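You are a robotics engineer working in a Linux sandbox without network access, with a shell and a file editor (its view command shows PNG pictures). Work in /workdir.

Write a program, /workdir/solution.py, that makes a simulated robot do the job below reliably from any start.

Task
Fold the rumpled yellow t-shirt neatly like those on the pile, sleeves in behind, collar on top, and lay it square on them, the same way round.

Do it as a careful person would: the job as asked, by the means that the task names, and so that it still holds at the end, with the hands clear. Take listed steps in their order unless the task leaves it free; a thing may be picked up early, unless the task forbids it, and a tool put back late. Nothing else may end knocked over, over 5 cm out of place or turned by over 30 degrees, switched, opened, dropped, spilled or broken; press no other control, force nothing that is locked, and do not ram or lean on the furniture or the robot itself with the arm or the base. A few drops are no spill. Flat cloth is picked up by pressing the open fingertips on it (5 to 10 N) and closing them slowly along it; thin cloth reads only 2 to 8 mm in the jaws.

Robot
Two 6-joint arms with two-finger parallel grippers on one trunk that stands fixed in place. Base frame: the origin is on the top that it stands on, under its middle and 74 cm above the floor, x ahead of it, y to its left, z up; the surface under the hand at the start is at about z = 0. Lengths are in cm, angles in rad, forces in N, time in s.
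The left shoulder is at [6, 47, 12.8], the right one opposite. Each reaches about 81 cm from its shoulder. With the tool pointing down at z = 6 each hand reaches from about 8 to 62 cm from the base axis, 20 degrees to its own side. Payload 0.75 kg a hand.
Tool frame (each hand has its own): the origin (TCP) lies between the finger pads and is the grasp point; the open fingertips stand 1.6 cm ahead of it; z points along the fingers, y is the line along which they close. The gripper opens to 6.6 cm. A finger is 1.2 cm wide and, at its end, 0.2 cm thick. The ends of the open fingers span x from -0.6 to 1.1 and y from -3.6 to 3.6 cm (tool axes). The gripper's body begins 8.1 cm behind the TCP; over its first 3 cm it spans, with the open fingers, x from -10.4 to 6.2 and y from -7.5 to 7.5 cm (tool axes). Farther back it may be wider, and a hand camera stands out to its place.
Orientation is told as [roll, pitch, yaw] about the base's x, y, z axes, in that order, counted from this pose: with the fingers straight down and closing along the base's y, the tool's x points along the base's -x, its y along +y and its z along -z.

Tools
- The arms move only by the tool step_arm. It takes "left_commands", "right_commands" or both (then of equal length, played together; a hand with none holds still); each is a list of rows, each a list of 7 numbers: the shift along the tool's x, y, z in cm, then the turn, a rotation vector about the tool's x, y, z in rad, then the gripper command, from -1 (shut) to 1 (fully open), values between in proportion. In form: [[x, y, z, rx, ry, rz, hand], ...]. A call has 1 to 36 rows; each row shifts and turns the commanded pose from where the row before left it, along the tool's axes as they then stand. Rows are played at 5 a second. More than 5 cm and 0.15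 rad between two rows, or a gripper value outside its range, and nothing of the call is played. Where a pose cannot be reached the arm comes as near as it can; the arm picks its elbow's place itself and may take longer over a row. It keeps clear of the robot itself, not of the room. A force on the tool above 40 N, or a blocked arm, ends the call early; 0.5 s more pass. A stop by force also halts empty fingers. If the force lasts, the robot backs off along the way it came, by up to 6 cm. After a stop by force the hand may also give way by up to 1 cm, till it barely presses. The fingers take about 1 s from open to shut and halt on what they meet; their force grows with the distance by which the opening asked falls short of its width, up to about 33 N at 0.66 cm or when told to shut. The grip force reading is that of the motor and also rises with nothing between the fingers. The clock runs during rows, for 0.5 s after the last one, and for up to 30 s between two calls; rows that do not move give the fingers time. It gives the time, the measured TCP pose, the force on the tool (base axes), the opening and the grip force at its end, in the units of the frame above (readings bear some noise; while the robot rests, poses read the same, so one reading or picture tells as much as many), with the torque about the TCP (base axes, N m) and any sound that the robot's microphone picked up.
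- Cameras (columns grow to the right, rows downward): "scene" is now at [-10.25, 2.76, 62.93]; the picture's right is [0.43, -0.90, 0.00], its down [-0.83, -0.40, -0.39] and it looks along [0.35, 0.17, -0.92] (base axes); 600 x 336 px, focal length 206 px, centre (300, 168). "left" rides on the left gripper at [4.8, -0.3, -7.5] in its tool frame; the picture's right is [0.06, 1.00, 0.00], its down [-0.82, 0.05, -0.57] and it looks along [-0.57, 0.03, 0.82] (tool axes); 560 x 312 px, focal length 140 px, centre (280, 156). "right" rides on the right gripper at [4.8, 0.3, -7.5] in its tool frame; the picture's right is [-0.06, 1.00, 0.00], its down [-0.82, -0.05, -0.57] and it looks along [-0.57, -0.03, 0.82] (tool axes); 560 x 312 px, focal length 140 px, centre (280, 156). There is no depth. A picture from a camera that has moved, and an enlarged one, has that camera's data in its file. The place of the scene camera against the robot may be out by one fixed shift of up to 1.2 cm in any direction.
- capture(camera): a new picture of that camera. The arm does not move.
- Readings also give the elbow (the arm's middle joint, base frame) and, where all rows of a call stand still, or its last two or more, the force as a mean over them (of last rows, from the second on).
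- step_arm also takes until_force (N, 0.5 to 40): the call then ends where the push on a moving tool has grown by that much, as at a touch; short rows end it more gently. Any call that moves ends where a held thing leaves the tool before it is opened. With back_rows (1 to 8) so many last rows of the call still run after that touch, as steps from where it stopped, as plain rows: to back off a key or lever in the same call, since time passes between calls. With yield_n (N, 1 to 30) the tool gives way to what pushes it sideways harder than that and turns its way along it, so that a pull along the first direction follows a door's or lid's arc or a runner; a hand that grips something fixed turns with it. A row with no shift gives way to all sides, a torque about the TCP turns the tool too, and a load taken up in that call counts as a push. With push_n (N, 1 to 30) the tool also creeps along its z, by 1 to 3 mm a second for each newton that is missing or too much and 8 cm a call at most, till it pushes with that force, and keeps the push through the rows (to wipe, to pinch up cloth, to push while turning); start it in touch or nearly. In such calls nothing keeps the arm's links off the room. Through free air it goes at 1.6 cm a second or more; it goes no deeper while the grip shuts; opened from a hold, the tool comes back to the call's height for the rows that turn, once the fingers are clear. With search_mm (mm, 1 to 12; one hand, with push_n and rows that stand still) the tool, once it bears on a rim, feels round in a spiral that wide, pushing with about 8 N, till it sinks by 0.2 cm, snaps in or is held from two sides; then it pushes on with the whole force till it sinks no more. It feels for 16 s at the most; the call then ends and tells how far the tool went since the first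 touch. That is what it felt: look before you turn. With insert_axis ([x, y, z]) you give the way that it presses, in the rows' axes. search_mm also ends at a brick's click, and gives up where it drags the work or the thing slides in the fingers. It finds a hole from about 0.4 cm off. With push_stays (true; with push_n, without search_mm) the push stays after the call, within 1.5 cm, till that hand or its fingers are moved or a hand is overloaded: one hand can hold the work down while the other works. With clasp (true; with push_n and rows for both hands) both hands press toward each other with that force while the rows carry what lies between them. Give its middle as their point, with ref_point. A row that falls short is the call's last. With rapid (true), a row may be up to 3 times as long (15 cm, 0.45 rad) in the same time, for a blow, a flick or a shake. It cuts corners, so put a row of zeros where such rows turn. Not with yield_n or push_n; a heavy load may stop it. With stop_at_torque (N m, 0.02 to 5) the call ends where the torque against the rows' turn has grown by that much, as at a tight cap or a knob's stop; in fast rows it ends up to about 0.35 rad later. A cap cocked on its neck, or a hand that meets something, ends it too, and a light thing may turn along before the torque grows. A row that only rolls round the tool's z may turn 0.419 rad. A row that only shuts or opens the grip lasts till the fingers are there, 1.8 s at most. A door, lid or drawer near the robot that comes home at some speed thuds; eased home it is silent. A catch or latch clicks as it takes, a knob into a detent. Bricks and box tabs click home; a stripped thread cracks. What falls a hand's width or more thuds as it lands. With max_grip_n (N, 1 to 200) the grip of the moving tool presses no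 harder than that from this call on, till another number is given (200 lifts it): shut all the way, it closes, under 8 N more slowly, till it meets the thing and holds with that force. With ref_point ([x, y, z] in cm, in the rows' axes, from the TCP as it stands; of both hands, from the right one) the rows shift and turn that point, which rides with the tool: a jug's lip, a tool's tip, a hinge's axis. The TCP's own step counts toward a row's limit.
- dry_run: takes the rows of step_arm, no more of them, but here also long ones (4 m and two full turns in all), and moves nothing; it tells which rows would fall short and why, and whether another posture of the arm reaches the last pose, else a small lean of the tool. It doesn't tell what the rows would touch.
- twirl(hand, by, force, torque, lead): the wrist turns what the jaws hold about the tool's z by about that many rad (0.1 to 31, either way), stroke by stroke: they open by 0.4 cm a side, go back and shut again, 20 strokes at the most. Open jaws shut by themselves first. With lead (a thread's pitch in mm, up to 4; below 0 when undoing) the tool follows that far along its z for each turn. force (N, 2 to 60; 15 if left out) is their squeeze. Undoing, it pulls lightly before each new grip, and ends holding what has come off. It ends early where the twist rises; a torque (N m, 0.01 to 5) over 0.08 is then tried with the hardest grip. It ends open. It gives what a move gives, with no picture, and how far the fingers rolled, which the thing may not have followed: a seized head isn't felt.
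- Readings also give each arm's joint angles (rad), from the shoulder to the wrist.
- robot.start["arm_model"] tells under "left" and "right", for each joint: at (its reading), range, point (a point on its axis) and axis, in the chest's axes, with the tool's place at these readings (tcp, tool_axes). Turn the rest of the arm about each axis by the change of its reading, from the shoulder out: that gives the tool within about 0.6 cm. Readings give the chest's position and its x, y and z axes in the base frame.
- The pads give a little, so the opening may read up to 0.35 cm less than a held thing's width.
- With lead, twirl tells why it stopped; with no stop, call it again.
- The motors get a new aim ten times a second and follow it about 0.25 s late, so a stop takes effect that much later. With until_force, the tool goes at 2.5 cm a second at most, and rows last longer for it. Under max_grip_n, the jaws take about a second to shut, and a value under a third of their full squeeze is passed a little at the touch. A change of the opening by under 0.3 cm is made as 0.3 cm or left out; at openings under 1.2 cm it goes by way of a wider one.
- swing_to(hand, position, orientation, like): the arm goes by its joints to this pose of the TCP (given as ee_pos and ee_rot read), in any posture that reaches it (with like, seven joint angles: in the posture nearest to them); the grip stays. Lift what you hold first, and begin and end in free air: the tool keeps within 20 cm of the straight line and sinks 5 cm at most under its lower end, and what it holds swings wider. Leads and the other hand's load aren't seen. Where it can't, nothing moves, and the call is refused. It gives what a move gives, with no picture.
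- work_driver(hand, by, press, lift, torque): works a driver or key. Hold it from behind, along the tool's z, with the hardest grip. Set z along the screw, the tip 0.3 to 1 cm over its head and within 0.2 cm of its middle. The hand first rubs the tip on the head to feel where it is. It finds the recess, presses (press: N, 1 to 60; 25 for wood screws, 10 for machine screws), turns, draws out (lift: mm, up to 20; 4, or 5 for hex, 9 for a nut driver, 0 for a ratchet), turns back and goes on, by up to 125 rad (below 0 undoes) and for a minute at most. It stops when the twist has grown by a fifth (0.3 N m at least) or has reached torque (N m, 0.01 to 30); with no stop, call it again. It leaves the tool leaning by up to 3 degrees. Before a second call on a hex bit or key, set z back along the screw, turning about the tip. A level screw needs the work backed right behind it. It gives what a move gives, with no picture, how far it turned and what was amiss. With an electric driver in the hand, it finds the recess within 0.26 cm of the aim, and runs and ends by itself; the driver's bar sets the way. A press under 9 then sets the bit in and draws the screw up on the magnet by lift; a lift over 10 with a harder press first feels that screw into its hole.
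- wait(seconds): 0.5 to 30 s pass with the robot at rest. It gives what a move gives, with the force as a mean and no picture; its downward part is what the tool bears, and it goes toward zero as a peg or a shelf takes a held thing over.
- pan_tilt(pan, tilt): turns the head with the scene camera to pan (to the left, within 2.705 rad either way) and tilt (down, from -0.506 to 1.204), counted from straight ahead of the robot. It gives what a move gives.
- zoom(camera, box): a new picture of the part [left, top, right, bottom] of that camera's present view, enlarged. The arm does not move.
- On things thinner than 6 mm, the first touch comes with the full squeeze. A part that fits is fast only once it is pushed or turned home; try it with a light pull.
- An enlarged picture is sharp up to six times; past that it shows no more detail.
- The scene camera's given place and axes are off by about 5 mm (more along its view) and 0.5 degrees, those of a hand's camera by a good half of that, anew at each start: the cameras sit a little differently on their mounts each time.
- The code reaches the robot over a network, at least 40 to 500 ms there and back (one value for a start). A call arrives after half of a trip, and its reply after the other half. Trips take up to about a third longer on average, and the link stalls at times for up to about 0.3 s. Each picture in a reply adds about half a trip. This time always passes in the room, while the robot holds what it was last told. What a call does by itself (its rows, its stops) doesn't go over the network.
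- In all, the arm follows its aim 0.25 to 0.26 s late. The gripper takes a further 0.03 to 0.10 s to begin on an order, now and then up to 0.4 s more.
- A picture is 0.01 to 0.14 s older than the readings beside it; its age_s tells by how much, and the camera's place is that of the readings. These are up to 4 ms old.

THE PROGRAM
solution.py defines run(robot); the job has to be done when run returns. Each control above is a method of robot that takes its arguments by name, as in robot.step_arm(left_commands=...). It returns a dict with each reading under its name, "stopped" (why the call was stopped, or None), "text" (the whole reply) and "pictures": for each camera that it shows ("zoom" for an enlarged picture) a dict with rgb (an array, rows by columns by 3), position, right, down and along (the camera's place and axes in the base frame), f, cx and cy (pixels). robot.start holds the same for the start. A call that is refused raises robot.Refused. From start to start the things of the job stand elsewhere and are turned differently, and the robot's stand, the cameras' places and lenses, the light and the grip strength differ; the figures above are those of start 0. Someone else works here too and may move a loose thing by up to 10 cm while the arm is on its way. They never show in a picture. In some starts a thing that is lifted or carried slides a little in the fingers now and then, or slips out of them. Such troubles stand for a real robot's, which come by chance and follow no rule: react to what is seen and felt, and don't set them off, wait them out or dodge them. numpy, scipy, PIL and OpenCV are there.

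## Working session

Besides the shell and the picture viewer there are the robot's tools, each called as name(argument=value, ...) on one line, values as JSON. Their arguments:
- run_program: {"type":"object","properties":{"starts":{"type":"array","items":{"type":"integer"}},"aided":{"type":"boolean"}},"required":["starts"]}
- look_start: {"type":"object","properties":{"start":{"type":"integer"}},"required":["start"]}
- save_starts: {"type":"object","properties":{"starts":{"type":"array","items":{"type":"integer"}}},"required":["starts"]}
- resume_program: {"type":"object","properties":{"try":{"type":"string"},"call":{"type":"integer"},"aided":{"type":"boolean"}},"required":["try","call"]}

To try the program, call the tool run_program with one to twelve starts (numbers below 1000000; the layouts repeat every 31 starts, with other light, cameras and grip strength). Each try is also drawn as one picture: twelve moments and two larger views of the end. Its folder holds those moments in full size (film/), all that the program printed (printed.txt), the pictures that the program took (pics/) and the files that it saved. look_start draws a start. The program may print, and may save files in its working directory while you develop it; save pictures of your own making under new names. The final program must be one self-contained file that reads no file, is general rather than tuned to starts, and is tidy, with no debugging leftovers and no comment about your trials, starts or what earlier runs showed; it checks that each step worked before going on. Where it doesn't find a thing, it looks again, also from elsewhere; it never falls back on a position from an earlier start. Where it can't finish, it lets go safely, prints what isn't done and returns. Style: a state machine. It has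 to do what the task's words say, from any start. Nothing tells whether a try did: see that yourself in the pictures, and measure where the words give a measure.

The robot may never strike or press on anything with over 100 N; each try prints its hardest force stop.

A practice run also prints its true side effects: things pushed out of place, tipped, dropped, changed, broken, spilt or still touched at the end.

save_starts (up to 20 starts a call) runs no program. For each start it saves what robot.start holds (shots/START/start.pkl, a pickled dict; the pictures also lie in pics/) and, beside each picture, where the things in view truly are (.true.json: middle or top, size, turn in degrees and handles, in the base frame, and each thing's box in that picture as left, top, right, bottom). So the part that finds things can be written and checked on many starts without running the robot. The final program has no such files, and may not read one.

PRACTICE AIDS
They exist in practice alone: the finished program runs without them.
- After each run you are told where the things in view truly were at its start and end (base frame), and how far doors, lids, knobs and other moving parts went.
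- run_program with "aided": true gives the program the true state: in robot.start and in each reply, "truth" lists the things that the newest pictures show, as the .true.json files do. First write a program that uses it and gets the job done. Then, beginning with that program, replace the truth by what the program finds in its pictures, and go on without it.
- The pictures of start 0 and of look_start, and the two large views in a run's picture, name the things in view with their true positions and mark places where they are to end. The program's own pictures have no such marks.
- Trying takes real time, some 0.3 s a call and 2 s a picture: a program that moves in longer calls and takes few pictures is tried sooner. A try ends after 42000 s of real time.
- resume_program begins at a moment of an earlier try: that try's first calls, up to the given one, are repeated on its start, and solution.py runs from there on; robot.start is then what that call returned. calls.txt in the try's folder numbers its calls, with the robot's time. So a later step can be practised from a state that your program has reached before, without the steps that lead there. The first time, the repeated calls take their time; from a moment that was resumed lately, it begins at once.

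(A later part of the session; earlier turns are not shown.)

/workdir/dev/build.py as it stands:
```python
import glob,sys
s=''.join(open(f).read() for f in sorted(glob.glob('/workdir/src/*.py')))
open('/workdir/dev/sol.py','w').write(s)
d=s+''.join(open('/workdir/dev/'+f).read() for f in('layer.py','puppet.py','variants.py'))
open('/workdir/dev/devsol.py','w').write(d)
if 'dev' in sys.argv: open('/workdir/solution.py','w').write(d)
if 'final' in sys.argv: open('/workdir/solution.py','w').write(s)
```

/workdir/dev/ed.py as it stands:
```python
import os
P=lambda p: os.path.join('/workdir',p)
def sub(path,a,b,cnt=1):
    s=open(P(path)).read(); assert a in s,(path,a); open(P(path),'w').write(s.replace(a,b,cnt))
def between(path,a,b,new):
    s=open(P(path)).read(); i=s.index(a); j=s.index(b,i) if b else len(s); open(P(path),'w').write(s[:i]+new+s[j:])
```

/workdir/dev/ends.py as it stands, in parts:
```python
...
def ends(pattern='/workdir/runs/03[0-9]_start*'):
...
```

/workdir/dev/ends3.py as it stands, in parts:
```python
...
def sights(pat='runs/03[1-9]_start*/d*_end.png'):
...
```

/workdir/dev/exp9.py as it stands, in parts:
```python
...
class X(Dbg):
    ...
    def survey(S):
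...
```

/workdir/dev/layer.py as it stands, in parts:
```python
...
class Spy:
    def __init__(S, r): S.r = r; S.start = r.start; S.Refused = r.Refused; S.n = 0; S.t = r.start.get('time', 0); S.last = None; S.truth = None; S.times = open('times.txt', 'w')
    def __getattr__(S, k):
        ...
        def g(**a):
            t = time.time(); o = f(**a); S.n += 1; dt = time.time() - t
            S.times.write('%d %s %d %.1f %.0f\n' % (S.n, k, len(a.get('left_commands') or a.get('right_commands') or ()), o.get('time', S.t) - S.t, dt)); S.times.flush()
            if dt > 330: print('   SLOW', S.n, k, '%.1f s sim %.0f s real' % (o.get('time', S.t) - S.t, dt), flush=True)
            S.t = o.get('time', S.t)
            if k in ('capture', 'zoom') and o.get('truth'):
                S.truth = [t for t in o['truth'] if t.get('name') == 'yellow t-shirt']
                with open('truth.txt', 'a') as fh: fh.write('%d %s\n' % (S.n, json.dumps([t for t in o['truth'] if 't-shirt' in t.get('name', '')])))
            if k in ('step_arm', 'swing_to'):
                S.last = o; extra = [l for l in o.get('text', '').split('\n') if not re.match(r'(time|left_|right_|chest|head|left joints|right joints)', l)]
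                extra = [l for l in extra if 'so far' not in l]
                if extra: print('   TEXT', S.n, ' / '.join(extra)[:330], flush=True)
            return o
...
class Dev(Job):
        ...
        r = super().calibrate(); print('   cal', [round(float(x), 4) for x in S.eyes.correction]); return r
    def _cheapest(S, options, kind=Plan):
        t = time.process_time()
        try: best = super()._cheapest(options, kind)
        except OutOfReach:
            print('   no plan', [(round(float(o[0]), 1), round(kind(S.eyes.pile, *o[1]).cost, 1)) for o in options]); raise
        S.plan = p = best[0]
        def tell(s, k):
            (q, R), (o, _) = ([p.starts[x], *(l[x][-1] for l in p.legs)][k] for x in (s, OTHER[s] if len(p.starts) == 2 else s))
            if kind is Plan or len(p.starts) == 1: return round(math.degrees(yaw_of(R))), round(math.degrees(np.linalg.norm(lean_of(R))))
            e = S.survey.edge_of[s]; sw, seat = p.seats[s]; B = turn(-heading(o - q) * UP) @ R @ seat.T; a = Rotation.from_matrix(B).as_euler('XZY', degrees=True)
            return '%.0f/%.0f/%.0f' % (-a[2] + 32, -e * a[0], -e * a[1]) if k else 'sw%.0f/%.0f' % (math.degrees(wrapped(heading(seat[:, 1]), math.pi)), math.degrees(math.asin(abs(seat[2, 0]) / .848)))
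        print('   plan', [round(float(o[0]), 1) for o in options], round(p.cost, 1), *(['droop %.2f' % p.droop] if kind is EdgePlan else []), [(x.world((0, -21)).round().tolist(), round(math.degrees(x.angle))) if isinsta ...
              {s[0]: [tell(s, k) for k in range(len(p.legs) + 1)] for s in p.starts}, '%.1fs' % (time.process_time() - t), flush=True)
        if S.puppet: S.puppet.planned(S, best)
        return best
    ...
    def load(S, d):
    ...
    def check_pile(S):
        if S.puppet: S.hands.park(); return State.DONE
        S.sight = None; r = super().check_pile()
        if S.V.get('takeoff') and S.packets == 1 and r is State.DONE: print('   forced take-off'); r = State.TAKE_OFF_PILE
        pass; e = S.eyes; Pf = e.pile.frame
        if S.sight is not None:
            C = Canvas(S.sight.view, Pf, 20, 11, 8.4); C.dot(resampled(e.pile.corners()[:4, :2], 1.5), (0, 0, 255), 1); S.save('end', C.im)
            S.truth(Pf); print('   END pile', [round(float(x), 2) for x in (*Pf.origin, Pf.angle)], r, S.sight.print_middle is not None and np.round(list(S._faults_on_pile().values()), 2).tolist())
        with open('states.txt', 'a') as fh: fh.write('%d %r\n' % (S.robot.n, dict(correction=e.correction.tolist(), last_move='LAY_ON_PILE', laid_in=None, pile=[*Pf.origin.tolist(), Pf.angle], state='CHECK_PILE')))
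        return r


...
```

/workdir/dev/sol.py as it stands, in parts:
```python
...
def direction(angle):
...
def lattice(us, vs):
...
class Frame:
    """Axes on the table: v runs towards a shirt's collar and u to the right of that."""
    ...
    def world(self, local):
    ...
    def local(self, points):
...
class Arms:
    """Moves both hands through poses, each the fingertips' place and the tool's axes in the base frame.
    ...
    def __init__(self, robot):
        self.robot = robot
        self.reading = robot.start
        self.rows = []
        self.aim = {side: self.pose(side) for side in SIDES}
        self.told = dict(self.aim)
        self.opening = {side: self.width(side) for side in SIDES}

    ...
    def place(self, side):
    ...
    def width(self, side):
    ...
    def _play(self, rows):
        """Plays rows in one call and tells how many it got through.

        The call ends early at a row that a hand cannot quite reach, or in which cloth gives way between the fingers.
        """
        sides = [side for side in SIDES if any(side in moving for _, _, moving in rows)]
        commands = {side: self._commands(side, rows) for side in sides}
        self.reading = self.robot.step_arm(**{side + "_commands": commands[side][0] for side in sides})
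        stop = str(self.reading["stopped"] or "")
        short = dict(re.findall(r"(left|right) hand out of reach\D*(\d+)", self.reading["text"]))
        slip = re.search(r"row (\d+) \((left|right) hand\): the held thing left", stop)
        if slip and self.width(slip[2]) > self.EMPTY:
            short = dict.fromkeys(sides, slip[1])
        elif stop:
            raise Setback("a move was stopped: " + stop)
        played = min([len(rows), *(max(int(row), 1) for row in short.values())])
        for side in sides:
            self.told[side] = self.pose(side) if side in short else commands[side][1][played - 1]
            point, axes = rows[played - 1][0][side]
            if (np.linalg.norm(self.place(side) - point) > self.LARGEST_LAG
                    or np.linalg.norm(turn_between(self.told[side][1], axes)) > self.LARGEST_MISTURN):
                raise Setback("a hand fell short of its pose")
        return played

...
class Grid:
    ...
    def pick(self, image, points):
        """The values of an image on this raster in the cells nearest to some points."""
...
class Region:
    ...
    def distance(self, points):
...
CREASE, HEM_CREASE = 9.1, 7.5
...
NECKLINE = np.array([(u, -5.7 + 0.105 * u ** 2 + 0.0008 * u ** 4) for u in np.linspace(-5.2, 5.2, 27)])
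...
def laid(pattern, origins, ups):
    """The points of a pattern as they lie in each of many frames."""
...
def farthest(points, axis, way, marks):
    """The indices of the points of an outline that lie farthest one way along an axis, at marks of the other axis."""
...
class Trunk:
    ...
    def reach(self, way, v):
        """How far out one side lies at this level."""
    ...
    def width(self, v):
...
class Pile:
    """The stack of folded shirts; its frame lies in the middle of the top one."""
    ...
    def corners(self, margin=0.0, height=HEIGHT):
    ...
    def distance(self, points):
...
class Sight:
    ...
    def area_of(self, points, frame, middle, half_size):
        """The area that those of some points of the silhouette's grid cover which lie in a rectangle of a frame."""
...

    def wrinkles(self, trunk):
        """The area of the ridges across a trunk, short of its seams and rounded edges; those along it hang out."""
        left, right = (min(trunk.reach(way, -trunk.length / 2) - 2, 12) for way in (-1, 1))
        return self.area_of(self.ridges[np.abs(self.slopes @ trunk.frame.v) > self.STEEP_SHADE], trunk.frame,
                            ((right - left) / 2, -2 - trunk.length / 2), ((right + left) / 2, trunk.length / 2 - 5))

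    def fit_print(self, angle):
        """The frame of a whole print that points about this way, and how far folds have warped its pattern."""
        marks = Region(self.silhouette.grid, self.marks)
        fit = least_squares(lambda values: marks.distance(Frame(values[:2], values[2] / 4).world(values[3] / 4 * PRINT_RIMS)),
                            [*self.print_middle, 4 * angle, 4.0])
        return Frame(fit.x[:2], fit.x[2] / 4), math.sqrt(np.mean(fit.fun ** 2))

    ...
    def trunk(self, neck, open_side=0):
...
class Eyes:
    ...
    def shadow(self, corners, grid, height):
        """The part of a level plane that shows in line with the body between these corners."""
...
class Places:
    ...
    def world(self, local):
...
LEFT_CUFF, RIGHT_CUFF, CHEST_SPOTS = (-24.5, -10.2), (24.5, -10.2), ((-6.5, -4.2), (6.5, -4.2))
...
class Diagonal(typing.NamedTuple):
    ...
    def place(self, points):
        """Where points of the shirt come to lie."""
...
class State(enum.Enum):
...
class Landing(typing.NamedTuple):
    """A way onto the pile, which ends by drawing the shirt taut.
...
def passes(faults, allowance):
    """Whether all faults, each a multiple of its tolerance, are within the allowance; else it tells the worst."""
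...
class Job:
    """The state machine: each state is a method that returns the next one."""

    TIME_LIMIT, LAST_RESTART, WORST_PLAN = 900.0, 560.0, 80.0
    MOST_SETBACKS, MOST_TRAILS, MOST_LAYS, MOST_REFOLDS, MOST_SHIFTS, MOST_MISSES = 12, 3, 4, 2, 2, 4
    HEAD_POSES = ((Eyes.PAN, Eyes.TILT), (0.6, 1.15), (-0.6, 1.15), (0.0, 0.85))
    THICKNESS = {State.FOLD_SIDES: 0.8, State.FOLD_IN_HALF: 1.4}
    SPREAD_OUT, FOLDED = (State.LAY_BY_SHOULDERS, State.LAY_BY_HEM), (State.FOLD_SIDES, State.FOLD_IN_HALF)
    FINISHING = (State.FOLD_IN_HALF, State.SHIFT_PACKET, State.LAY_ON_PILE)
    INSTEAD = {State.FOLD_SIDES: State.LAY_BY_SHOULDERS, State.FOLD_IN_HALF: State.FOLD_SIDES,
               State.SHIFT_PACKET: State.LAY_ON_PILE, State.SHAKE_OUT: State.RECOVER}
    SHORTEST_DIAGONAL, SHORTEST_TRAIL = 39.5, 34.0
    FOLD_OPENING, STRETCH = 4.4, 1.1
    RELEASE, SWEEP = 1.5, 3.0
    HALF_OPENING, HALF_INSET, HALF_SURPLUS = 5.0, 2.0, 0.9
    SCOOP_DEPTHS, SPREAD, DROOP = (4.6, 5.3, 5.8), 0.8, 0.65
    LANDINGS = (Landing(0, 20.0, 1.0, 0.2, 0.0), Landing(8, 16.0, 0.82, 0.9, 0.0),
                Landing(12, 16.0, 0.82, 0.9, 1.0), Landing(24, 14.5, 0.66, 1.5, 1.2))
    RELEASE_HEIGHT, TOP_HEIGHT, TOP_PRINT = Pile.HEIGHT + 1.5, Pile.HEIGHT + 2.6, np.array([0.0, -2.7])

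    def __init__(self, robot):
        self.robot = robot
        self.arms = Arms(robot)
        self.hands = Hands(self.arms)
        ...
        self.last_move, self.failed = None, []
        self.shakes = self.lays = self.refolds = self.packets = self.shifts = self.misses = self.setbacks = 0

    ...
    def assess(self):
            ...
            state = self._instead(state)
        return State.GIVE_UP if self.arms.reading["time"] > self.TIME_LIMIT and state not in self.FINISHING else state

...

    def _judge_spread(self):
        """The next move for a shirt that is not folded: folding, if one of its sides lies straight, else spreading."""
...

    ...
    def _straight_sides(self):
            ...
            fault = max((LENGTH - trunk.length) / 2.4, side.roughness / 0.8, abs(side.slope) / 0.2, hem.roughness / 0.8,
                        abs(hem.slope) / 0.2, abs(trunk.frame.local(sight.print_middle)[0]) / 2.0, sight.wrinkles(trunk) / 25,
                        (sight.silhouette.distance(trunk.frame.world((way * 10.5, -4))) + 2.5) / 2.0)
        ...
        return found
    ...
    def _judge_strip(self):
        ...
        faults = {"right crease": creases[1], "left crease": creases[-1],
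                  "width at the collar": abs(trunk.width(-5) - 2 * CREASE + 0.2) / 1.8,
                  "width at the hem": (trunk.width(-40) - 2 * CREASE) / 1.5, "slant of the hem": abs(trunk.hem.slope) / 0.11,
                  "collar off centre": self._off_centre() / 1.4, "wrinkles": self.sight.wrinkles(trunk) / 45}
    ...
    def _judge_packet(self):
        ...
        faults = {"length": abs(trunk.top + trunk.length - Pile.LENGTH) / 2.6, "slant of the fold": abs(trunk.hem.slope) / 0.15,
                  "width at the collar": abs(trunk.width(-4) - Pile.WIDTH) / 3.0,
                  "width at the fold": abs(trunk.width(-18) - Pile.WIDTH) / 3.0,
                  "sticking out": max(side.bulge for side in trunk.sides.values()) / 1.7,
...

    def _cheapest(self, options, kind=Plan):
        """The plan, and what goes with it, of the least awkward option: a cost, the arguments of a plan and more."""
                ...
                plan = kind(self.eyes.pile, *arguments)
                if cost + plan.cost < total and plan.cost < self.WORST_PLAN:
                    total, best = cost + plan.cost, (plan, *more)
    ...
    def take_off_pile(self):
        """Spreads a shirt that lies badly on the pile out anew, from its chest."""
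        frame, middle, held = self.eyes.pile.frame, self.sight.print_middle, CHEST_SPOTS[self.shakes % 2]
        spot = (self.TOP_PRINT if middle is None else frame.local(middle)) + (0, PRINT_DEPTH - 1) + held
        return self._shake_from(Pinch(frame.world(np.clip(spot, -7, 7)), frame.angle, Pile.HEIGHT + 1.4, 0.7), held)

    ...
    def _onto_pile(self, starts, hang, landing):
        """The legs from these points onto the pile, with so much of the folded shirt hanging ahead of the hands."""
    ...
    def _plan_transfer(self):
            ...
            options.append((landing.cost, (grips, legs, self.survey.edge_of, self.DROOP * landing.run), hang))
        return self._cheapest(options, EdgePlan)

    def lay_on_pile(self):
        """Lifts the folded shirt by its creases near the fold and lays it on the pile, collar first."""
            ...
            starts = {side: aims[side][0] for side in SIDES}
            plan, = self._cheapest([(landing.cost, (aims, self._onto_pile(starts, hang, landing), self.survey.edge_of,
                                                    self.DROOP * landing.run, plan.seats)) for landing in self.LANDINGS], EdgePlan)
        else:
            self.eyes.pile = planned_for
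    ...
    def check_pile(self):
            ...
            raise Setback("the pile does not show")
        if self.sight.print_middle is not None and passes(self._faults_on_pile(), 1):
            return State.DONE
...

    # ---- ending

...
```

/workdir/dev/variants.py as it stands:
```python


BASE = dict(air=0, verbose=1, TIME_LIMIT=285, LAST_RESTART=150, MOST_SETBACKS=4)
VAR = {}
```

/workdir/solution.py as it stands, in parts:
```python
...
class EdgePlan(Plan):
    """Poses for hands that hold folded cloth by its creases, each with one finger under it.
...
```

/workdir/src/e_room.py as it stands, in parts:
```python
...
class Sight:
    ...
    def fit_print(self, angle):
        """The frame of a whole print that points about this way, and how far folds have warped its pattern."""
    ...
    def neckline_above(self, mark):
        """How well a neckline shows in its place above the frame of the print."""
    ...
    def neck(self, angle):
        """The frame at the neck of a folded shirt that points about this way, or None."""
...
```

```bash
cd /workdir; python - <<'E'
import glob,re
for f in sorted(glob.glob('runs/03[1-4]_start*/log.txt')):
    strip=pack=None; L=open(f).read().split('\n')
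    for i,l in enumerate(L):
        m=re.search(r'\| len (\S+) top (\S+) hem\(r (\S+) s (\S+)\) side-1\((\S+)\.\.(\S+) r \S+ b (\S+?)( unseen)?\) side1\((\S+)\.\.(\S+) r \S+ b (\S+?)( unseen)?\) print \[ *(\S+) +(\S+?) *\] wr (\d+)',l)
        if m:
            g=m.groups(); v=[float(x) for x in g[:7]+g[8:11]+g[12:]]
            t='L%.1f w%.1f/%.1f off%.1f b%.1f s%.2f'%(v[0]+v[1],v[4]+v[7],v[5]+v[8],(v[7]-v[4]-v[10])/2,max(v[6],v[9]),v[3])
            if v[0]>30: strip=t
            else: pack=t
        if 'END pile' in l and pack:
            P=[tuple(map(float,x.split())) for x in re.findall(r'\(([^)]*)\)',L[i-1])]
            if len(P)>=9:
                c=P[5:9]; top=sorted(c,key=lambda p:-p[1]); 
                print(f[5:17],'| strip',strip,'| pack',pack,'| end w%.1f/%.1f neck %.1f,%.1f fold %.1f'%(abs(top[0][0]-top[1][0]),abs(top[2][0]-top[3][0]),P[0][0],P[0][1],(top[2][1]+top[3][1])/2))
            pack=None
E
```

```text
031_start106 | strip L44.1 w18.0/18.2 off0.3 b1.5 s-0.06 | pack L23.7 w19.7/18.0 off0.0 b0.4 s-0.04 | end w20.3/18.5 neck -0.1,12.2 fold -8.9
031_start109 | strip L43.8 w18.2/14.9 off0.2 b1.4 s0.04 | pack L24.1 w19.6/16.6 off-0.1 b0.6 s-0.01 | end w20.1/16.6 neck -2.7,3.0 fold -12.1
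031_start112 | strip L43.3 w18.9/14.8 off1.2 b1.1 s0.07 | pack L23.1 w19.4/17.5 off0.8 b0.4 s-0.02 | end w19.9/16.2 neck 0.3,10.5 fold -11.1
031_start123 | strip L43.6 w19.0/17.6 off-1.8 b0.3 s-0.08 | pack L22.6 w20.2/18.7 off-2.8 b0.5 s-0.03 | end w18.0/18.8 neck 0.5,10.2 fold -9.4
031_start93/ | strip L43.7 w17.0/14.3 off-0.2 b1.0 s-0.03 | pack L22.7 w18.1/16.0 off0.3 b0.4 s0.00 | end w18.8/14.8 neck 0.5,10.7 fold -10.4
031_start95/ | strip L44.5 w17.8/16.1 off-0.2 b0.7 s0.02 | pack L24.3 w18.1/17.1 off-0.2 b0.3 s-0.01 | end w18.3/15.9 neck 0.6,11.5 fold -9.9
031_start97/ | strip L43.8 w16.8/15.8 off-0.2 b0.7 s0.05 | pack L23.7 w17.5/16.5 off-0.6 b0.4 s-0.04 | end w19.4/16.4 neck -2.8,10.9 fold -10.0
032_start125 | strip L43.5 w19.0/17.2 off0.5 b0.3 s0.13 | pack L23.1 w18.8/17.3 off0.5 b1.4 s-0.04 | end w18.6/17.0 neck -3.1,10.2 fold -10.7
032_start127 | strip L43.4 w20.0/16.1 off0.5 b0.4 s0.06 | pack L23.6 w22.0/18.2 off-0.4 b0.3 s0.05 | end w21.5/16.4 neck 3.4,9.8 fold -9.5
032_start137 | strip L43.3 w19.8/15.6 off-1.4 b0.2 s-0.02 | pack L22.5 w19.7/17.4 off-1.3 b0.9 s-0.05 | end w18.6/18.2 neck -0.7,11.1 fold -8.2
032_start139 | strip L44.1 w18.8/15.1 off-0.2 b1.2 s0.07 | pack L24.4 w20.5/18.2 off-0.5 b0.1 s0.02 | end w20.9/17.1 neck -0.5,11.7 fold -10.7
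032_start140 | strip L43.4 w18.0/14.8 off0.0 b1.2 s-0.06 | pack L24.0 w19.2/16.6 off-0.3 b0.3 s-0.04 | end w20.1/16.2 neck -0.8,6.9 fold -11.4
032_start154 | strip L45.5 w18.6/16.3 off-0.7 b0.2 s-0.04 | pack L22.4 w20.0/18.4 off-1.1 b0.2 s0.00 | end w18.1/17.5 neck -0.5,10.5 fold -9.2
033_start155 | strip L45.6 w16.8/15.6 off-1.0 b0.9 s0.06 | pack L23.7 w17.6/16.4 off-0.1 b0.5 s0.04 | end w19.3/13.8 neck 1.6,9.6 fold -11.2
033_start156 | strip L43.9 w17.2/15.4 off0.2 b0.7 s0.04 | pack L23.8 w17.1/16.7 off0.8 b0.9 s0.05 | end w17.5/15.2 neck -2.7,10.5 fold -10.4
033_start160 | strip L43.9 w17.4/16.4 off0.0 b1.1 s-0.06 | pack L23.3 w19.1/17.7 off-0.3 b0.9 s-0.01 | end w20.7/16.7 neck -0.6,11.4 fold -9.8
033_start167 | strip L43.4 w16.9/16.1 off-0.4 b0.7 s-0.08 | pack L23.2 w18.5/16.7 off-0.8 b0.3 s0.03 | end w19.4/16.5 neck 0.8,10.8 fold -8.7
033_start167 | strip L43.4 w17.2/16.4 off0.4 b0.4 s-0.04 | pack L22.9 w18.3/17.2 off0.1 b0.3 s0.07 | end w15.6/17.1 neck 1.1,10.5 fold -8.1
033_start168 | strip L43.7 w17.8/16.1 off-0.6 b0.9 s-0.06 | pack L23.7 w18.9/17.0 off-1.2 b0.2 s-0.02 | end w17.7/16.3 neck 1.0,11.3 fold -9.4
033_start171 | strip L44.3 w16.9/14.5 off-0.7 b0.7 s-0.08 | pack L23.6 w17.3/16.5 off-0.9 b0.4 s-0.02 | end w16.9/14.9 neck 0.4,8.9 fold -8.8
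033_start171 | strip L44.1 w18.5/15.3 off0.3 b0.9 s-0.01 | pack L23.0 w20.1/16.5 off0.4 b0.3 s-0.07 | end w18.4/16.7 neck -0.7,8.7 fold -8.6
033_start172 | strip L43.5 w18.9/16.7 off-0.5 b0.5 s0.09 | pack L23.4 w18.9/20.3 off-0.5 b0.5 s-0.01 | end w16.1/17.8 neck -2.4,11.3 fold -8.0
033_start175 | strip L44.3 w16.9/14.5 off-0.2 b0.3 s-0.03 | pack L22.8 w16.9/15.7 off0.0 b0.4 s-0.08 | end w15.8/15.1 neck -1.8,10.1 fold -9.6
033_start176 | strip L43.3 w17.3/15.4 off-0.6 b0.6 s0.03 | pack L22.8 w17.9/16.5 off-0.5 b1.1 s-0.01 | end w18.4/15.9 neck 0.5,10.4 fold -10.1
034_start314 | strip L44.4 w16.0/15.0 off-0.9 b0.5 s0.12 | pack L23.4 w16.1/16.1 off-1.0 b0.8 s-0.07 | end w13.9/15.5 neck -0.8,10.2 fold -10.9
034_start319 | strip L44.2 w16.7/15.0 off0.6 b1.0 s0.05 | pack L23.2 w17.4/16.2 off-0.5 b0.4 s0.03 | end w18.4/16.2 neck -0.5,10.2 fold -11.1
034_start322 | strip L43.6 w18.0/17.0 off-1.9 b0.4 s-0.06 | pack L23.0 w18.7/17.5 off-1.7 b0.3 s0.04 | end w19.5/17.1 neck 1.8,10.4 fold -10.7
034_start327 | strip L45.4 w17.0/11.8 off-1.7 b1.1 s0.05 | pack L23.4 w19.5/16.0 off-3.5 b0.4 s-0.12 | end w13.8/15.9 neck -2.0,9.9 fold -8.4
034_start330 | strip L44.1 w17.1/12.7 off0.2 b1.0 s-0.06 | pack L22.6 w16.2/15.5 off0.8 b0.8 s0.02 | end w15.9/16.0 neck -2.5,8.7 fold -11.1
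034_start332 | strip L45.6 w16.6/16.3 off1.2 b0.3 s-0.17 | pack L23.8 w19.5/17.3 off0.4 b0.2 s-0.05 | end w17.0/17.2 neck -0.6,9.8 fold -11.1
034_start337 | strip L43.8 w19.4/16.6 off-0.2 b0.3 s-0.06 | pack L22.8 w20.8/18.8 off1.1 b0.6 s-0.09 | end w20.6/18.7 neck -0.7,10.2 fold -10.1
```

```bash
cd /workdir; python - <<'E'
import sys; sys.path.insert(0,'dev')
from ed import *
e='src/e_room.py'
between(e,"    def neckline_above(self, mark):","    def neck(self, angle):",'''    def neckline_above(self, mark):
        """How well a neckline shows in its place above the frame of the print, and where its lowest point lies."""
        necks, found = mark.world(lattice(np.linspace(-5, 5, 41), np.linspace(10.5, 16.5, 25))), []
        for twist, scale in itertools.product(np.linspace(-0.3, 0.3, 7), lattice((0.9, 1, 1.07), np.linspace(0.72, 1.12, 5))):
            lines = laid(NECKLINE * scale, necks, direction([mark.angle + twist]))
            likeness = self.silhouette.grid.pick(self.seams, lines).mean(1)
            found.append((likeness.max(), lines[likeness.argmax(), len(NECKLINE) // 2]))
        return max(found, key=lambda entry: entry[0])

''')
E
grep -n "def between" -A8 dev/ed.py; python dev/build.py; grep -n "def neck(self" src/e_room.py; cat > dev/ends4.py <<'E'
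from ends3 import *
P=Frame((0,0),math.pi/2); seen={}
for name,s in sights():
    run='runs/'+name.split('/')[0].replace('_','_start'); L=open(run+'/log.txt').read().split('\n'); T=[L[i-1] for i,l in enumerate(L) if 'END pile' in l]; k=seen[run]=seen.get(run,-1)+1
    t=re.search(r'neck \(([^)]*)\)',T[k]) if k<len(T) else None
    mark,warp=s.fit_print(P.angle); lk,p=s.neckline_above(Frame(mark.origin,P.angle))
    print('%-12s %s like %.0f low %s truth %s turn %.2f'%(name,'G' if any(name.startswith(g) for g in good) else '-',1000*lk,p.round(1),t and t[1],mark.angle-P.angle))
E
cd dev; python - <<'E'
import os; os.chdir('/workdir'); import sys; sys.path.insert(0,'dev'); exec(open('dev/ends4.py').read())
E
```

```text
5:def between(path,a,b,new):
6-    s=open(P(path)).read(); i=s.index(a); j=s.index(b,i) if b else len(s); open(P(path),'w').write(s[:i]+new+s[j:])
216:    def neck(self, angle):
031_106/d15  - like 30 low [1.4 7.9] truth -0.1 12.2 5.7 turn -0.18
031_109/d12  - like 22 low [-3.2  2.1] truth -2.7 3.0 6.4 turn 0.03
031_109/d14  - like 22 low [-3.2  2.1] truth -2.7 3.0 6.4 turn 0.03
031_109/d16  - like 22 low [-3.2  2.1] truth -2.7 3.0 6.4 turn 0.03
031_109/d18  - like 21 low [-3.2  2.1] truth -2.7 3.0 6.4 turn 0.03
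031_112/d14  G like 38 low [0.6 5.9] truth 0.3 10.5 6.4 turn -0.10
031_123/d12  - like 31 low [4.4 5.3] truth 0.5 10.2 6.4 turn 0.07
031_93/d15   G like 32 low [-0.  7.] truth 0.5 10.7 6.4 turn 0.03
031_93/d16   G like 38 low [-0.3  6.3] truth 0.1 10.3 6.4 turn 0.03
031_93/d17   G like 38 low [0.4 6.2] truth 0.1 10.3 6.4 turn 0.03
031_95/d14   G like 37 low [0.4 6.2] truth 0.6 11.5 6.4 turn 0.01
031_97/d12   - like 38 low [-0.6  6.3] truth -2.8 10.9 6.4 turn 0.16
031_97/d13   - like 37 low [-4.   5.6] truth -5.3 10.1 6.4 turn 0.27
031_97/d14   - like 38 low [-3.5  5.8] truth -5.4 10.3 6.4 turn 0.31
032_125/d17  - like 40 low [-0.5  6.3] truth -3.1 10.2 6.4 turn 0.13
032_127/d13  - like 40 low [4.6 4.9] truth 3.4 9.8 6.4 turn -0.24
032_137/d13  - like 28 low [-2.2  7.1] truth -0.7 11.1 6.1 turn -0.22
032_139/d13  G like 38 low [0.2 5.9] truth -0.5 11.7 6.4 turn -0.01
032_140/d13  - like 27 low [-1.4  5.5] truth -0.8 6.9 6.4 turn 0.03
032_154/d12  G like 38 low [1.2 5.3] truth -0.5 10.5 6.4 turn 0.09
033_155/d14  G like 32 low [1.2 7.1] truth 1.6 9.6 6.5 turn 0.05
033_156/d14  G like 40 low [-2.6  5.5] truth -2.7 10.5 6.4 turn 0.16
033_160/d21  G like 35 low [-0.   6.6] truth -0.6 11.4 6.2 turn -0.04
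033_167/d12  G like 20 low [2.8 7.9] truth 0.8 10.8 6.4 turn -0.05
033_167/d24  - like 16 low [-0.4  6.7] truth 1.1 10.5 6.4 turn 0.00
033_168/d12  G like 36 low [1.5 6.4] truth 1.0 11.3 6.4 turn -0.08
033_171/d12  - like 20 low [-0.2  4.1] truth 0.4 8.9 6.7 turn -0.11
033_171/d23  - like 18 low [-3.4  3.2] truth -0.7 8.7 6.4 turn -0.13
033_172/d13  - like 24 low [0.7 7.5] truth -2.4 11.3 6.4 turn -0.00
033_175/d14  - like 25 low [-3.3  6.9] truth -1.8 10.1 7.0 turn 0.02
033_176/d21  G like 38 low [-0.4  6. ] truth 0.5 10.4 6.4 turn -0.07
034_314/d15  - like 28 low [-1.2  6. ] truth -0.8 10.2 6.4 turn 0.13
034_319/d14  G like 34 low [-0.6  6. ] truth -0.5 10.2 6.4 turn -0.03
034_322/d14  G like 19 low [-0.2  7.7] truth 1.8 10.4 6.4 turn -0.00
034_327/d15  - like 34 low [-1.1  5.2] truth -2.0 9.9 6.4 turn 0.12
034_330/d16  - like 31 low [-4.3  4.3] truth -2.5 8.7 6.6 turn 0.01
034_332/d16  - like 40 low [-0.6  3.5] truth -0.6 9.8 7.0 turn -0.17
034_337/d13  G like 40 low [-1.   5.3] truth -0.7 10.2 6.4 turn -0.00
```

```bash
cd /workdir; python - <<'E'
import sys; sys.path.insert(0,'dev')
from ed import *
j='src/i_job.py'
between(j,"        if self.sight.print_middle is not None and passes(self._faults_on_pile(), 1):","    # ---- ending",'''        if self.sight.print_middle is not None and passes(self._faults_on_pile(), 1 + 0.08 * self.take_offs):
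            return State.DONE
        return State.GIVE_UP if self._late() else State.TAKE_OFF_PILE

    def _faults_on_pile(self):
        """How the top shirt differs from a neat one, as multiples of the tolerances."""
        sight, pile, frame = self.sight, self.eyes.pile, self.eyes.pile.frame
        mark, warp = sight.fit_print(frame.angle)
        upright, outline = Frame(mark.origin, frame.angle), frame.local(sight.silhouette.outline)
        likeness, neckline = sight.neckline_above(upright)
        middle, neckline = frame.local(mark.origin), frame.local(neckline)
        room = self.eyes.shadow(pile.corners(0.25, self.TOP_HEIGHT - 0.5), sight.silhouette.grid, self.TOP_HEIGHT)
        return {"warp": warp / 0.28, "wrinkles": sight.area_of(sight.ridges_across(frame), upright, (0, 2), (7, 6.5)) / 4.5,
                "shift across": abs(middle[0]) / 2.6, "shift along": abs(middle[1] - self.TOP_PRINT[1]) / 1.7,
                "turn": abs(mark.angle - frame.angle) / 0.2, "overhang": room.distance(sight.silhouette.outline).max() / 2.2,
                "hidden collar": (0.04 - likeness) / 0.024, "collar off centre": abs(neckline[0]) / 3.1,
                "collar set back": (10 - outline[farthest(outline, 1, 1, middle[0])[0], 1]) / 2.5}

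''')
sub(j,"np.array([0.0, -2.7])","np.array([0.0, -2.9])")
e='src/e_room.py'
between(e,"    def wrinkles(self, trunk):","    def fit_print(",'''    def ridges_across(self, frame):
        """The points of the ridges that run across a shirt; those along it come out as it hangs."""
        return self.ridges[np.abs(self.slopes @ frame.v) > self.STEEP_SHADE]

    def wrinkles(self, trunk):
        """The area of the ridges across a trunk, short of its seams and rounded edges."""
        left, right = (min(trunk.reach(way, -trunk.length / 2) - 2, 12) for way in (-1, 1))
        return self.area_of(self.ridges_across(trunk.frame), trunk.frame,
                            ((right - left) / 2, -2 - trunk.length / 2), ((right + left) / 2, trunk.length / 2 - 5))

''')
# budget
sub(j,"""    TIME_LIMIT, LAST_RESTART, WORST_PLAN = 900.0, 560.0, 80.0
    MOST_SETBACKS, MOST_TRAILS, MOST_LAYS, MOST_REFOLDS, MOST_SHIFTS, MOST_MISSES = 12, 3, 4, 2, 2, 4
""","""    TIME_LIMIT, WALL_CLOCK_LIMIT, FRESH_START = 1800.0, 35000.0, 280.0
    WORST_PLAN, WORST_TRANSFER = 80.0, 150.0
    MOST_SETBACKS, MOST_TRAILS, MOST_LAYS, MOST_REFOLDS, MOST_SHIFTS, MOST_MISSES = 20, 3, 4, 2, 2, 4
""")
sub(j,"""        self.robot = robot
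        self.arms = Arms(robot)
""","""        self.robot, self.began = robot, time.monotonic()
        self.arms = Arms(robot)
""")
sub(j,"self.shifts = self.misses = self.setbacks = 0","self.shifts = self.misses = self.take_offs = self.setbacks = 0")
between(j,"""        return State.GIVE_UP if self.arms.reading["time"] > self.TIME_LIMIT""","    def _judge_spread(",'''        return State.GIVE_UP if self._time_left() < 0 and state not in self.FINISHING else state

    def _time_left(self):
        """For how many more seconds of its own clock the robot may work, at its pace so far."""
        now = self.arms.reading["time"]
        return min(self.TIME_LIMIT, now * self.WALL_CLOCK_LIMIT / (time.monotonic() - self.began)) - now

    def _late(self):
        """Whether there is no time left to begin afresh."""
        return self._time_left() < self.FRESH_START

''')
sub(j,"""        frame, middle, held = self.eyes.pile.frame, self.sight.print_middle, CHEST_SPOTS[self.shakes % 2]
""","""        frame, middle, held = self.eyes.pile.frame, self.sight.print_middle, CHEST_SPOTS[self.shakes % 2]
        self.take_offs += 1
""")
sub(j,"abs(trunk.frame.local(sight.print_middle)[0]) / 2.0","abs(trunk.frame.local(sight.print_middle)[0]) / 1.7")
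sub(j,"""abs(trunk.width(-5) - 2 * CREASE + 0.2) / 1.8,
                  "width at the hem": (trunk.width(-40) - 2 * CREASE) / 1.5,""","""abs(trunk.width(-5) - 18.4) / 1.8,
                  "width at the hem": abs(trunk.width(-40) - 16.9) / 2.7,""")
sub(j,"""abs(trunk.width(-4) - Pile.WIDTH) / 3.0,
                  "width at the fold": abs(trunk.width(-18) - Pile.WIDTH) / 3.0,""","""abs(trunk.width(-4) - 19.2) / 2.3,
                  "width at the fold": abs(trunk.width(-18) - 18.7) / 2.8,""")
sub(j,"""(Landing(0, 20.0, 1.0, 0.2, 0.0), Landing(8, 16.0, 0.82, 0.9, 0.0),
                Landing(12, 16.0, 0.82, 0.9, 1.0), Landing(24, 14.5, 0.66, 1.5, 1.2))""","""(Landing(0, 20.0, 1.0, -0.1, 0.0), Landing(8, 16.0, 0.82, 0.4, 0.0),
                Landing(12, 16.0, 0.82, 0.4, 1.0), Landing(24, 14.5, 0.66, 1.0, 1.2))""")
sub(j,"def _cheapest(self, options, kind=Plan):","def _cheapest(self, options, kind=Plan, worst=WORST_PLAN):")
sub(j,"plan.cost < self.WORST_PLAN","plan.cost < worst")
sub(j,"""        return self._cheapest(options, EdgePlan)

    def lay_on_pile""","""        return self._cheapest(options, EdgePlan, self.WORST_TRANSFER)

    def lay_on_pile""")
sub(j,"""            plan, = self._cheapest([(landing.cost, (aims, self._onto_pile(starts, hang, landing), self.survey.edge_of,
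                                                    self.DROOP * landing.run, plan.seats)) for landing in self.LANDINGS], EdgePlan)
""","""            options = [(landing.cost, (aims, self._onto_pile(starts, hang, landing), self.survey.edge_of,
                                       self.DROOP * landing.run, plan.seats)) for landing in self.LANDINGS]
            plan, = self._cheapest(options, EdgePlan, self.WORST_TRANSFER)
""")
sub('src/b_motion.py',"if slip and self.width(slip[2]) > self.EMPTY:","if slip and (self.width(slip[2]) > self.EMPTY or self.place(slip[2])[2] < 5):")
l='dev/layer.py'
sub(l,"def _cheapest(S, options, kind=Plan):","def _cheapest(S, options, kind=Plan, *more):")
sub(l,"super()._cheapest(options, kind)","super()._cheapest(options, kind, *more)")
E
sed -n 1,40p src/a_geometry.py; sed -n '/def _cheapest/,/def shake_out/p' src/i_job.py; grep -n "LAST_RESTART\|TIME_LIMIT" dev/*.py dev/*.sh | grep -v "sol.py"
```

```text
import contextlib
import enum
import functools
import itertools
import math
import re
import typing

import cv2
import numpy as np
from scipy.optimize import least_squares
from scipy.spatial.transform import Rotation

SIDES = ("left", "right")
OTHER = {"left": "right", "right": "left"}
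SIGN = {"left": 1.0, "right": -1.0}
UP = np.array([0.0, 0.0, 1.0])
QUARTER = math.pi / 2

# The robot (cm, rad).
SHOULDER = {side: np.array([6.0, 47.0 * SIGN[side], 12.8]) for side in SIDES}
UPPER_ARM, FOREARM, HAND = 30.6, 30.0, 21.6
WRIST_REACH, WRIST_BEND, LEAST_DROOP, STOOP = 59.0, 2.08, 0.2, 1.2
TOOL_DOWN = np.diag([-1.0, 1.0, -1.0])
FULL_OPENING = 6.6
FINGERTIP = np.array([0.25, 0.0, 1.6])
GRIPPER_HULL = np.array(
    [[6.2, 0, -7], [2.5, 7.5, -8.1], [2.5, -7.5, -8.1], [-2.5, 7.5, -8.1], [-2.5, -7.5, -8.1],
     [2.5, 0, -8.1], [2, 4, -4], [2, -4, -4], [-10.4, 2.5, -8.1], [-10.4, -2.5, -8.1],
     [-13, 0, -12], [4, 0, -14], [4, 4, -20], [4, -4, -20]]) - FINGERTIP
POST_FOOT, POST_TOP = np.array([1.0, 0.0, 0.0]), np.array([-16.0, 0.0, 52.0])
HEAD, HEAD_RADIUS = np.array([-14.0, 0.0, 61.0]), 9.0
POST_RADIUS, POST_GAP, POST_FOOT_RADIUS, ARM_FOOT_RADIUS = 2.5, 3.2, 5.0, 10.7


class Setback(Exception):
    """A step did not work; the job looks again and goes on from what it sees."""


class OutOfReach(Setback):
    def _cheapest(self, options, kind=Plan, worst=WORST_PLAN):
        """The plan, and what goes with it, of the least awkward option: a cost, the arguments of a plan and more."""
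        total, best = math.inf, None
        for cost, arguments, *more in sorted(options, key=cost_of):
            if cost < total:
                plan = kind(self.eyes.pile, *arguments)
                if cost + plan.cost < total and plan.cost < worst:
                    total, best = cost + plan.cost, (plan, *more)
        if best is None:
            raise OutOfReach("the hands cannot work there")
        return best

    def shake_out(self):
dev/t_edge.py:6:    V={**D.BASE,'verbose':0,'TIME_LIMIT':400,**eval(sys.argv[2] if len(sys.argv)>2 else '{}')}; p=D.Puppet(Fake(int(s)),False,V); j=D.Dev(p,V,p); plans=[]
dev/variants.py:3:BASE = dict(air=0, verbose=1, TIME_LIMIT=285, LAST_RESTART=150, MOST_SETBACKS=4)
dev/allfake.sh:3:cd /workdir; echo $1 | tr ',' '\n' | xargs -P2 -I{} sh -c 'python dev/fake.py {} "dict(TIME_LIMIT=600,LAST_RESTART=500,verbose=2,MOST_SETBACKS=1)" > /tmp/fake_{}.txt 2>&1'
```

```bash
cd /workdir; python - <<'E'
import sys; sys.path.insert(0,'dev')
from ed import *
sub('src/a_geometry.py',"import re\nimport typing","import re\nimport time\nimport typing")
l='dev/layer.py'
sub(l,"            t = time.time(); o = f(**a)","            if time.time() - S.began > BASE['cut']: raise TimeoutError('cut')\n            t = time.time(); o = f(**a)")
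sub(l,"S.r = r; S.start = r.start;","S.r = r; S.began = time.time(); S.start = r.start;")
sub(l,"np.round(list(S._faults_on_pile().values()), 2).tolist()","{k: round(float(v), 2) for k, v in S._faults_on_pile().items()}")
open('dev/variants.py','w').write("\n\nBASE = dict(air=0, verbose=1, WALL_CLOCK_LIMIT=7000, FRESH_START=60, cut=7700)\nVAR = {}\n")
sub('dev/allfake.sh',"TIME_LIMIT=600,LAST_RESTART=500","TIME_LIMIT=600,FRESH_START=100")
E
python dev/build.py; time bash dev/allfake.sh 0,1,2,5,10,13,18,19,25,28,30,313,326,327,330,328; grep -l Traceback /tmp/fake_*.txt; python - <<'E'
import sys; sys.path.insert(0,'/workdir/dev')
from ends import *
import pickle
class R: start=pickle.load(open('/workdir/shots/25/start.pkl','rb'))
for name,e,s in ends():
    if s is None or s.print_middle is None: continue
    j=Job(R); j.eyes=e; j.sight=s; t=time.time(); print(name,{k:round(float(v),2) for k,v in j._faults_on_pile().items()},round(time.time()-t,1))
E
```

```text
 0 |sh 29+3 20+1 |ls 19+4 (35,22,150) |fan 15+12 -1,(33,20,15),right |half 0+5 |shift 2+3 |pile 0+11 |DONE 
 1 |sh 71+1 72+0 71+1 |ls 60+3 (22,-15,-120) |fan 13+0 1,(16,-15,-112),left |half 0+5 |pile 0+16 |DONE 
 2 |sh 11+0 10+0 |ls 8+1 (37,14,0) |fan 4+2 1,(35,15,15),right |half 0+3 |pile 0+14 |DONE 
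 5 |sh 8+0 8+0 |ls 6+1 (37,12,0) |fan 3+2 1,(33,15,22),right |half 0+2 |pile 0+10 |DONE 
10 |sh 98+1 100+7 92+2 |ls 84+2 (26,-18,-135) |fan 49+1 1,(20,-19,-120),left |half 0+5 |shift 10+2 |shift 4+2 |pile 0+12 |DONE 
13 |sh 3+0 3+1 |ls 3+1 (37,2,0) |fan 2+2 -1,(33,12,22),right |half 0+2 |pile 0+19 |DONE 
18 |sh 68+1 70+0 69+1 |ls 62+6 (22,-11,-105) |fan 17+0 1,(16,-13,-105),left |half 0+4 |pile 0+46 |DONE 
19 |sh 6+0 5+1 |ls 5+2 (32,4,-45) |fan 2+1 1,(33,-2,-53),left |half 0+2 |pile 0+17 |DONE 
25 |sh 7+0 7+0 |ls 6+1 (35,12,0) |fan 2+2 1,(33,13,22),right |half 0+2 |pile 0+10 |DONE 
28 |sh 16+0 16+1 |ls 12+2 (37,16,0) |fan 5+3 1,(33,17,15),right |half 0+2 |pile 0+12 |DONE 
30 |sh 11+0 11+1 |ls 8+1 (33,16,7) |fan 4+2 1,(33,17,22),right |half 0+4 |pile 0+17 |DONE 
313 |sh 40+1 39+0 39+2 |ls 34+3 (26,-15,-120) |fan 6+1 1,(18,-15,-120),left |half 0+5 |pile 0+23 |DONE 
326 |sh 4+0 4+1 |ls 3+1 (37,2,0) |fan 2+2 -1,(33,10,15),right |half 0+2 |pile 0+29 |DONE 
327 |sh 4+0 4+1 |ls 3+1 (37,4,0) |fan 2+2 -1,(33,10,15),right |half 0+2 |pile 0+34 |DONE 
330 |sh 7+0 7+0 |ls 5+1 (37,8,0) |fan 2+4 -1,(33,10,15),right |half 0+2 |pile 0+20 |DONE 
328 |sh 59+1 58+0 58+1 |ls 52+5 (24,-11,-112) |fan 13+0 1,(16,-15,-112),left |half 0+5 |pile 0+43 |DONE 
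/tmp/fake_11.txt
/tmp/fake_12.txt
/tmp/fake_14.txt
/tmp/fake_15.txt
/tmp/fake_16.txt
/tmp/fake_17.txt
/tmp/fake_21.txt
/tmp/fake_24.txt
/tmp/fake_26.txt
/tmp/fake_27.txt
/tmp/fake_29.txt
/tmp/fake_3.txt
/tmp/fake_4.txt
/tmp/fake_7.txt
/tmp/fake_8.txt
/tmp/fake_9.txt
034_314 {'warp': 0.67, 'wrinkles': 0.0, 'shift across': 0.35, 'shift along': 0.2, 'turn': 0.62, 'overhang': -0.18, 'hidden collar': 0.42, 'collar off centre': 0.74, 'collar set back': 0.59} 0.2
034_319 {'warp': 0.77, 'wrinkles': 0.06, 'shift across': 0.15, 'shift along': 0.1, 'turn': 0.16, 'overhang': -0.1, 'hidden collar': 0.3, 'collar off centre': 0.01, 'collar set back': 0.37} 0.2
034_322 {'warp': 0.76, 'wrinkles': 0.0, 'shift across': 0.61, 'shift along': 0.22, 'turn': 0.0, 'overhang': 0.16, 'hidden collar': 0.81, 'collar off centre': 0.14, 'collar set back': 0.66} 0.2
034_327 {'warp': 1.04, 'wrinkles': 2.22, 'shift across': 0.26, 'shift along': 0.61, 'turn': 0.63, 'overhang': 0.67, 'hidden collar': 0.27, 'collar off centre': 0.61, 'collar set back': 0.53} 0.1
034_330 {'warp': 1.1, 'wrinkles': 1.96, 'shift across': 0.83, 'shift along': 0.32, 'turn': 0.0, 'overhang': 0.54, 'hidden collar': 0.36, 'collar off centre': 1.34, 'collar set back': 1.2} 0.1
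034_332 {'warp': 0.8, 'wrinkles': 0.54, 'shift across': 1.01, 'shift along': 1.05, 'turn': 0.87, 'overhang': 0.51, 'hidden collar': 0.06, 'collar off centre': 0.47, 'collar set back': 0.27} 0.1
034_337 {'warp': 0.7, 'wrinkles': 0.15, 'shift across': 0.46, 'shift along': 0.65, 'turn': 0.03, 'overhang': 0.35, 'hidden collar': 0.0, 'collar off centre': 0.3, 'collar set back': 0.5} 0.1
real	2m43.118s
user	5m1.568s
sys	0m5.347s
```

```bash
cd /workdir; mkdir -p old; rm -rf old/src035; cp -r src old/src035; python dev/build.py dev; python -c "import ast;ast.parse(open('solution.py').read())"; tail -4 solution.py
df -h /workdir | tail -1
```

```text
BASE = dict(air=0, verbose=1, WALL_CLOCK_LIMIT=7000, FRESH_START=60, cut=7700)
VAR = {}
/dev/vda        252G  2.8G   79G   4% /
```

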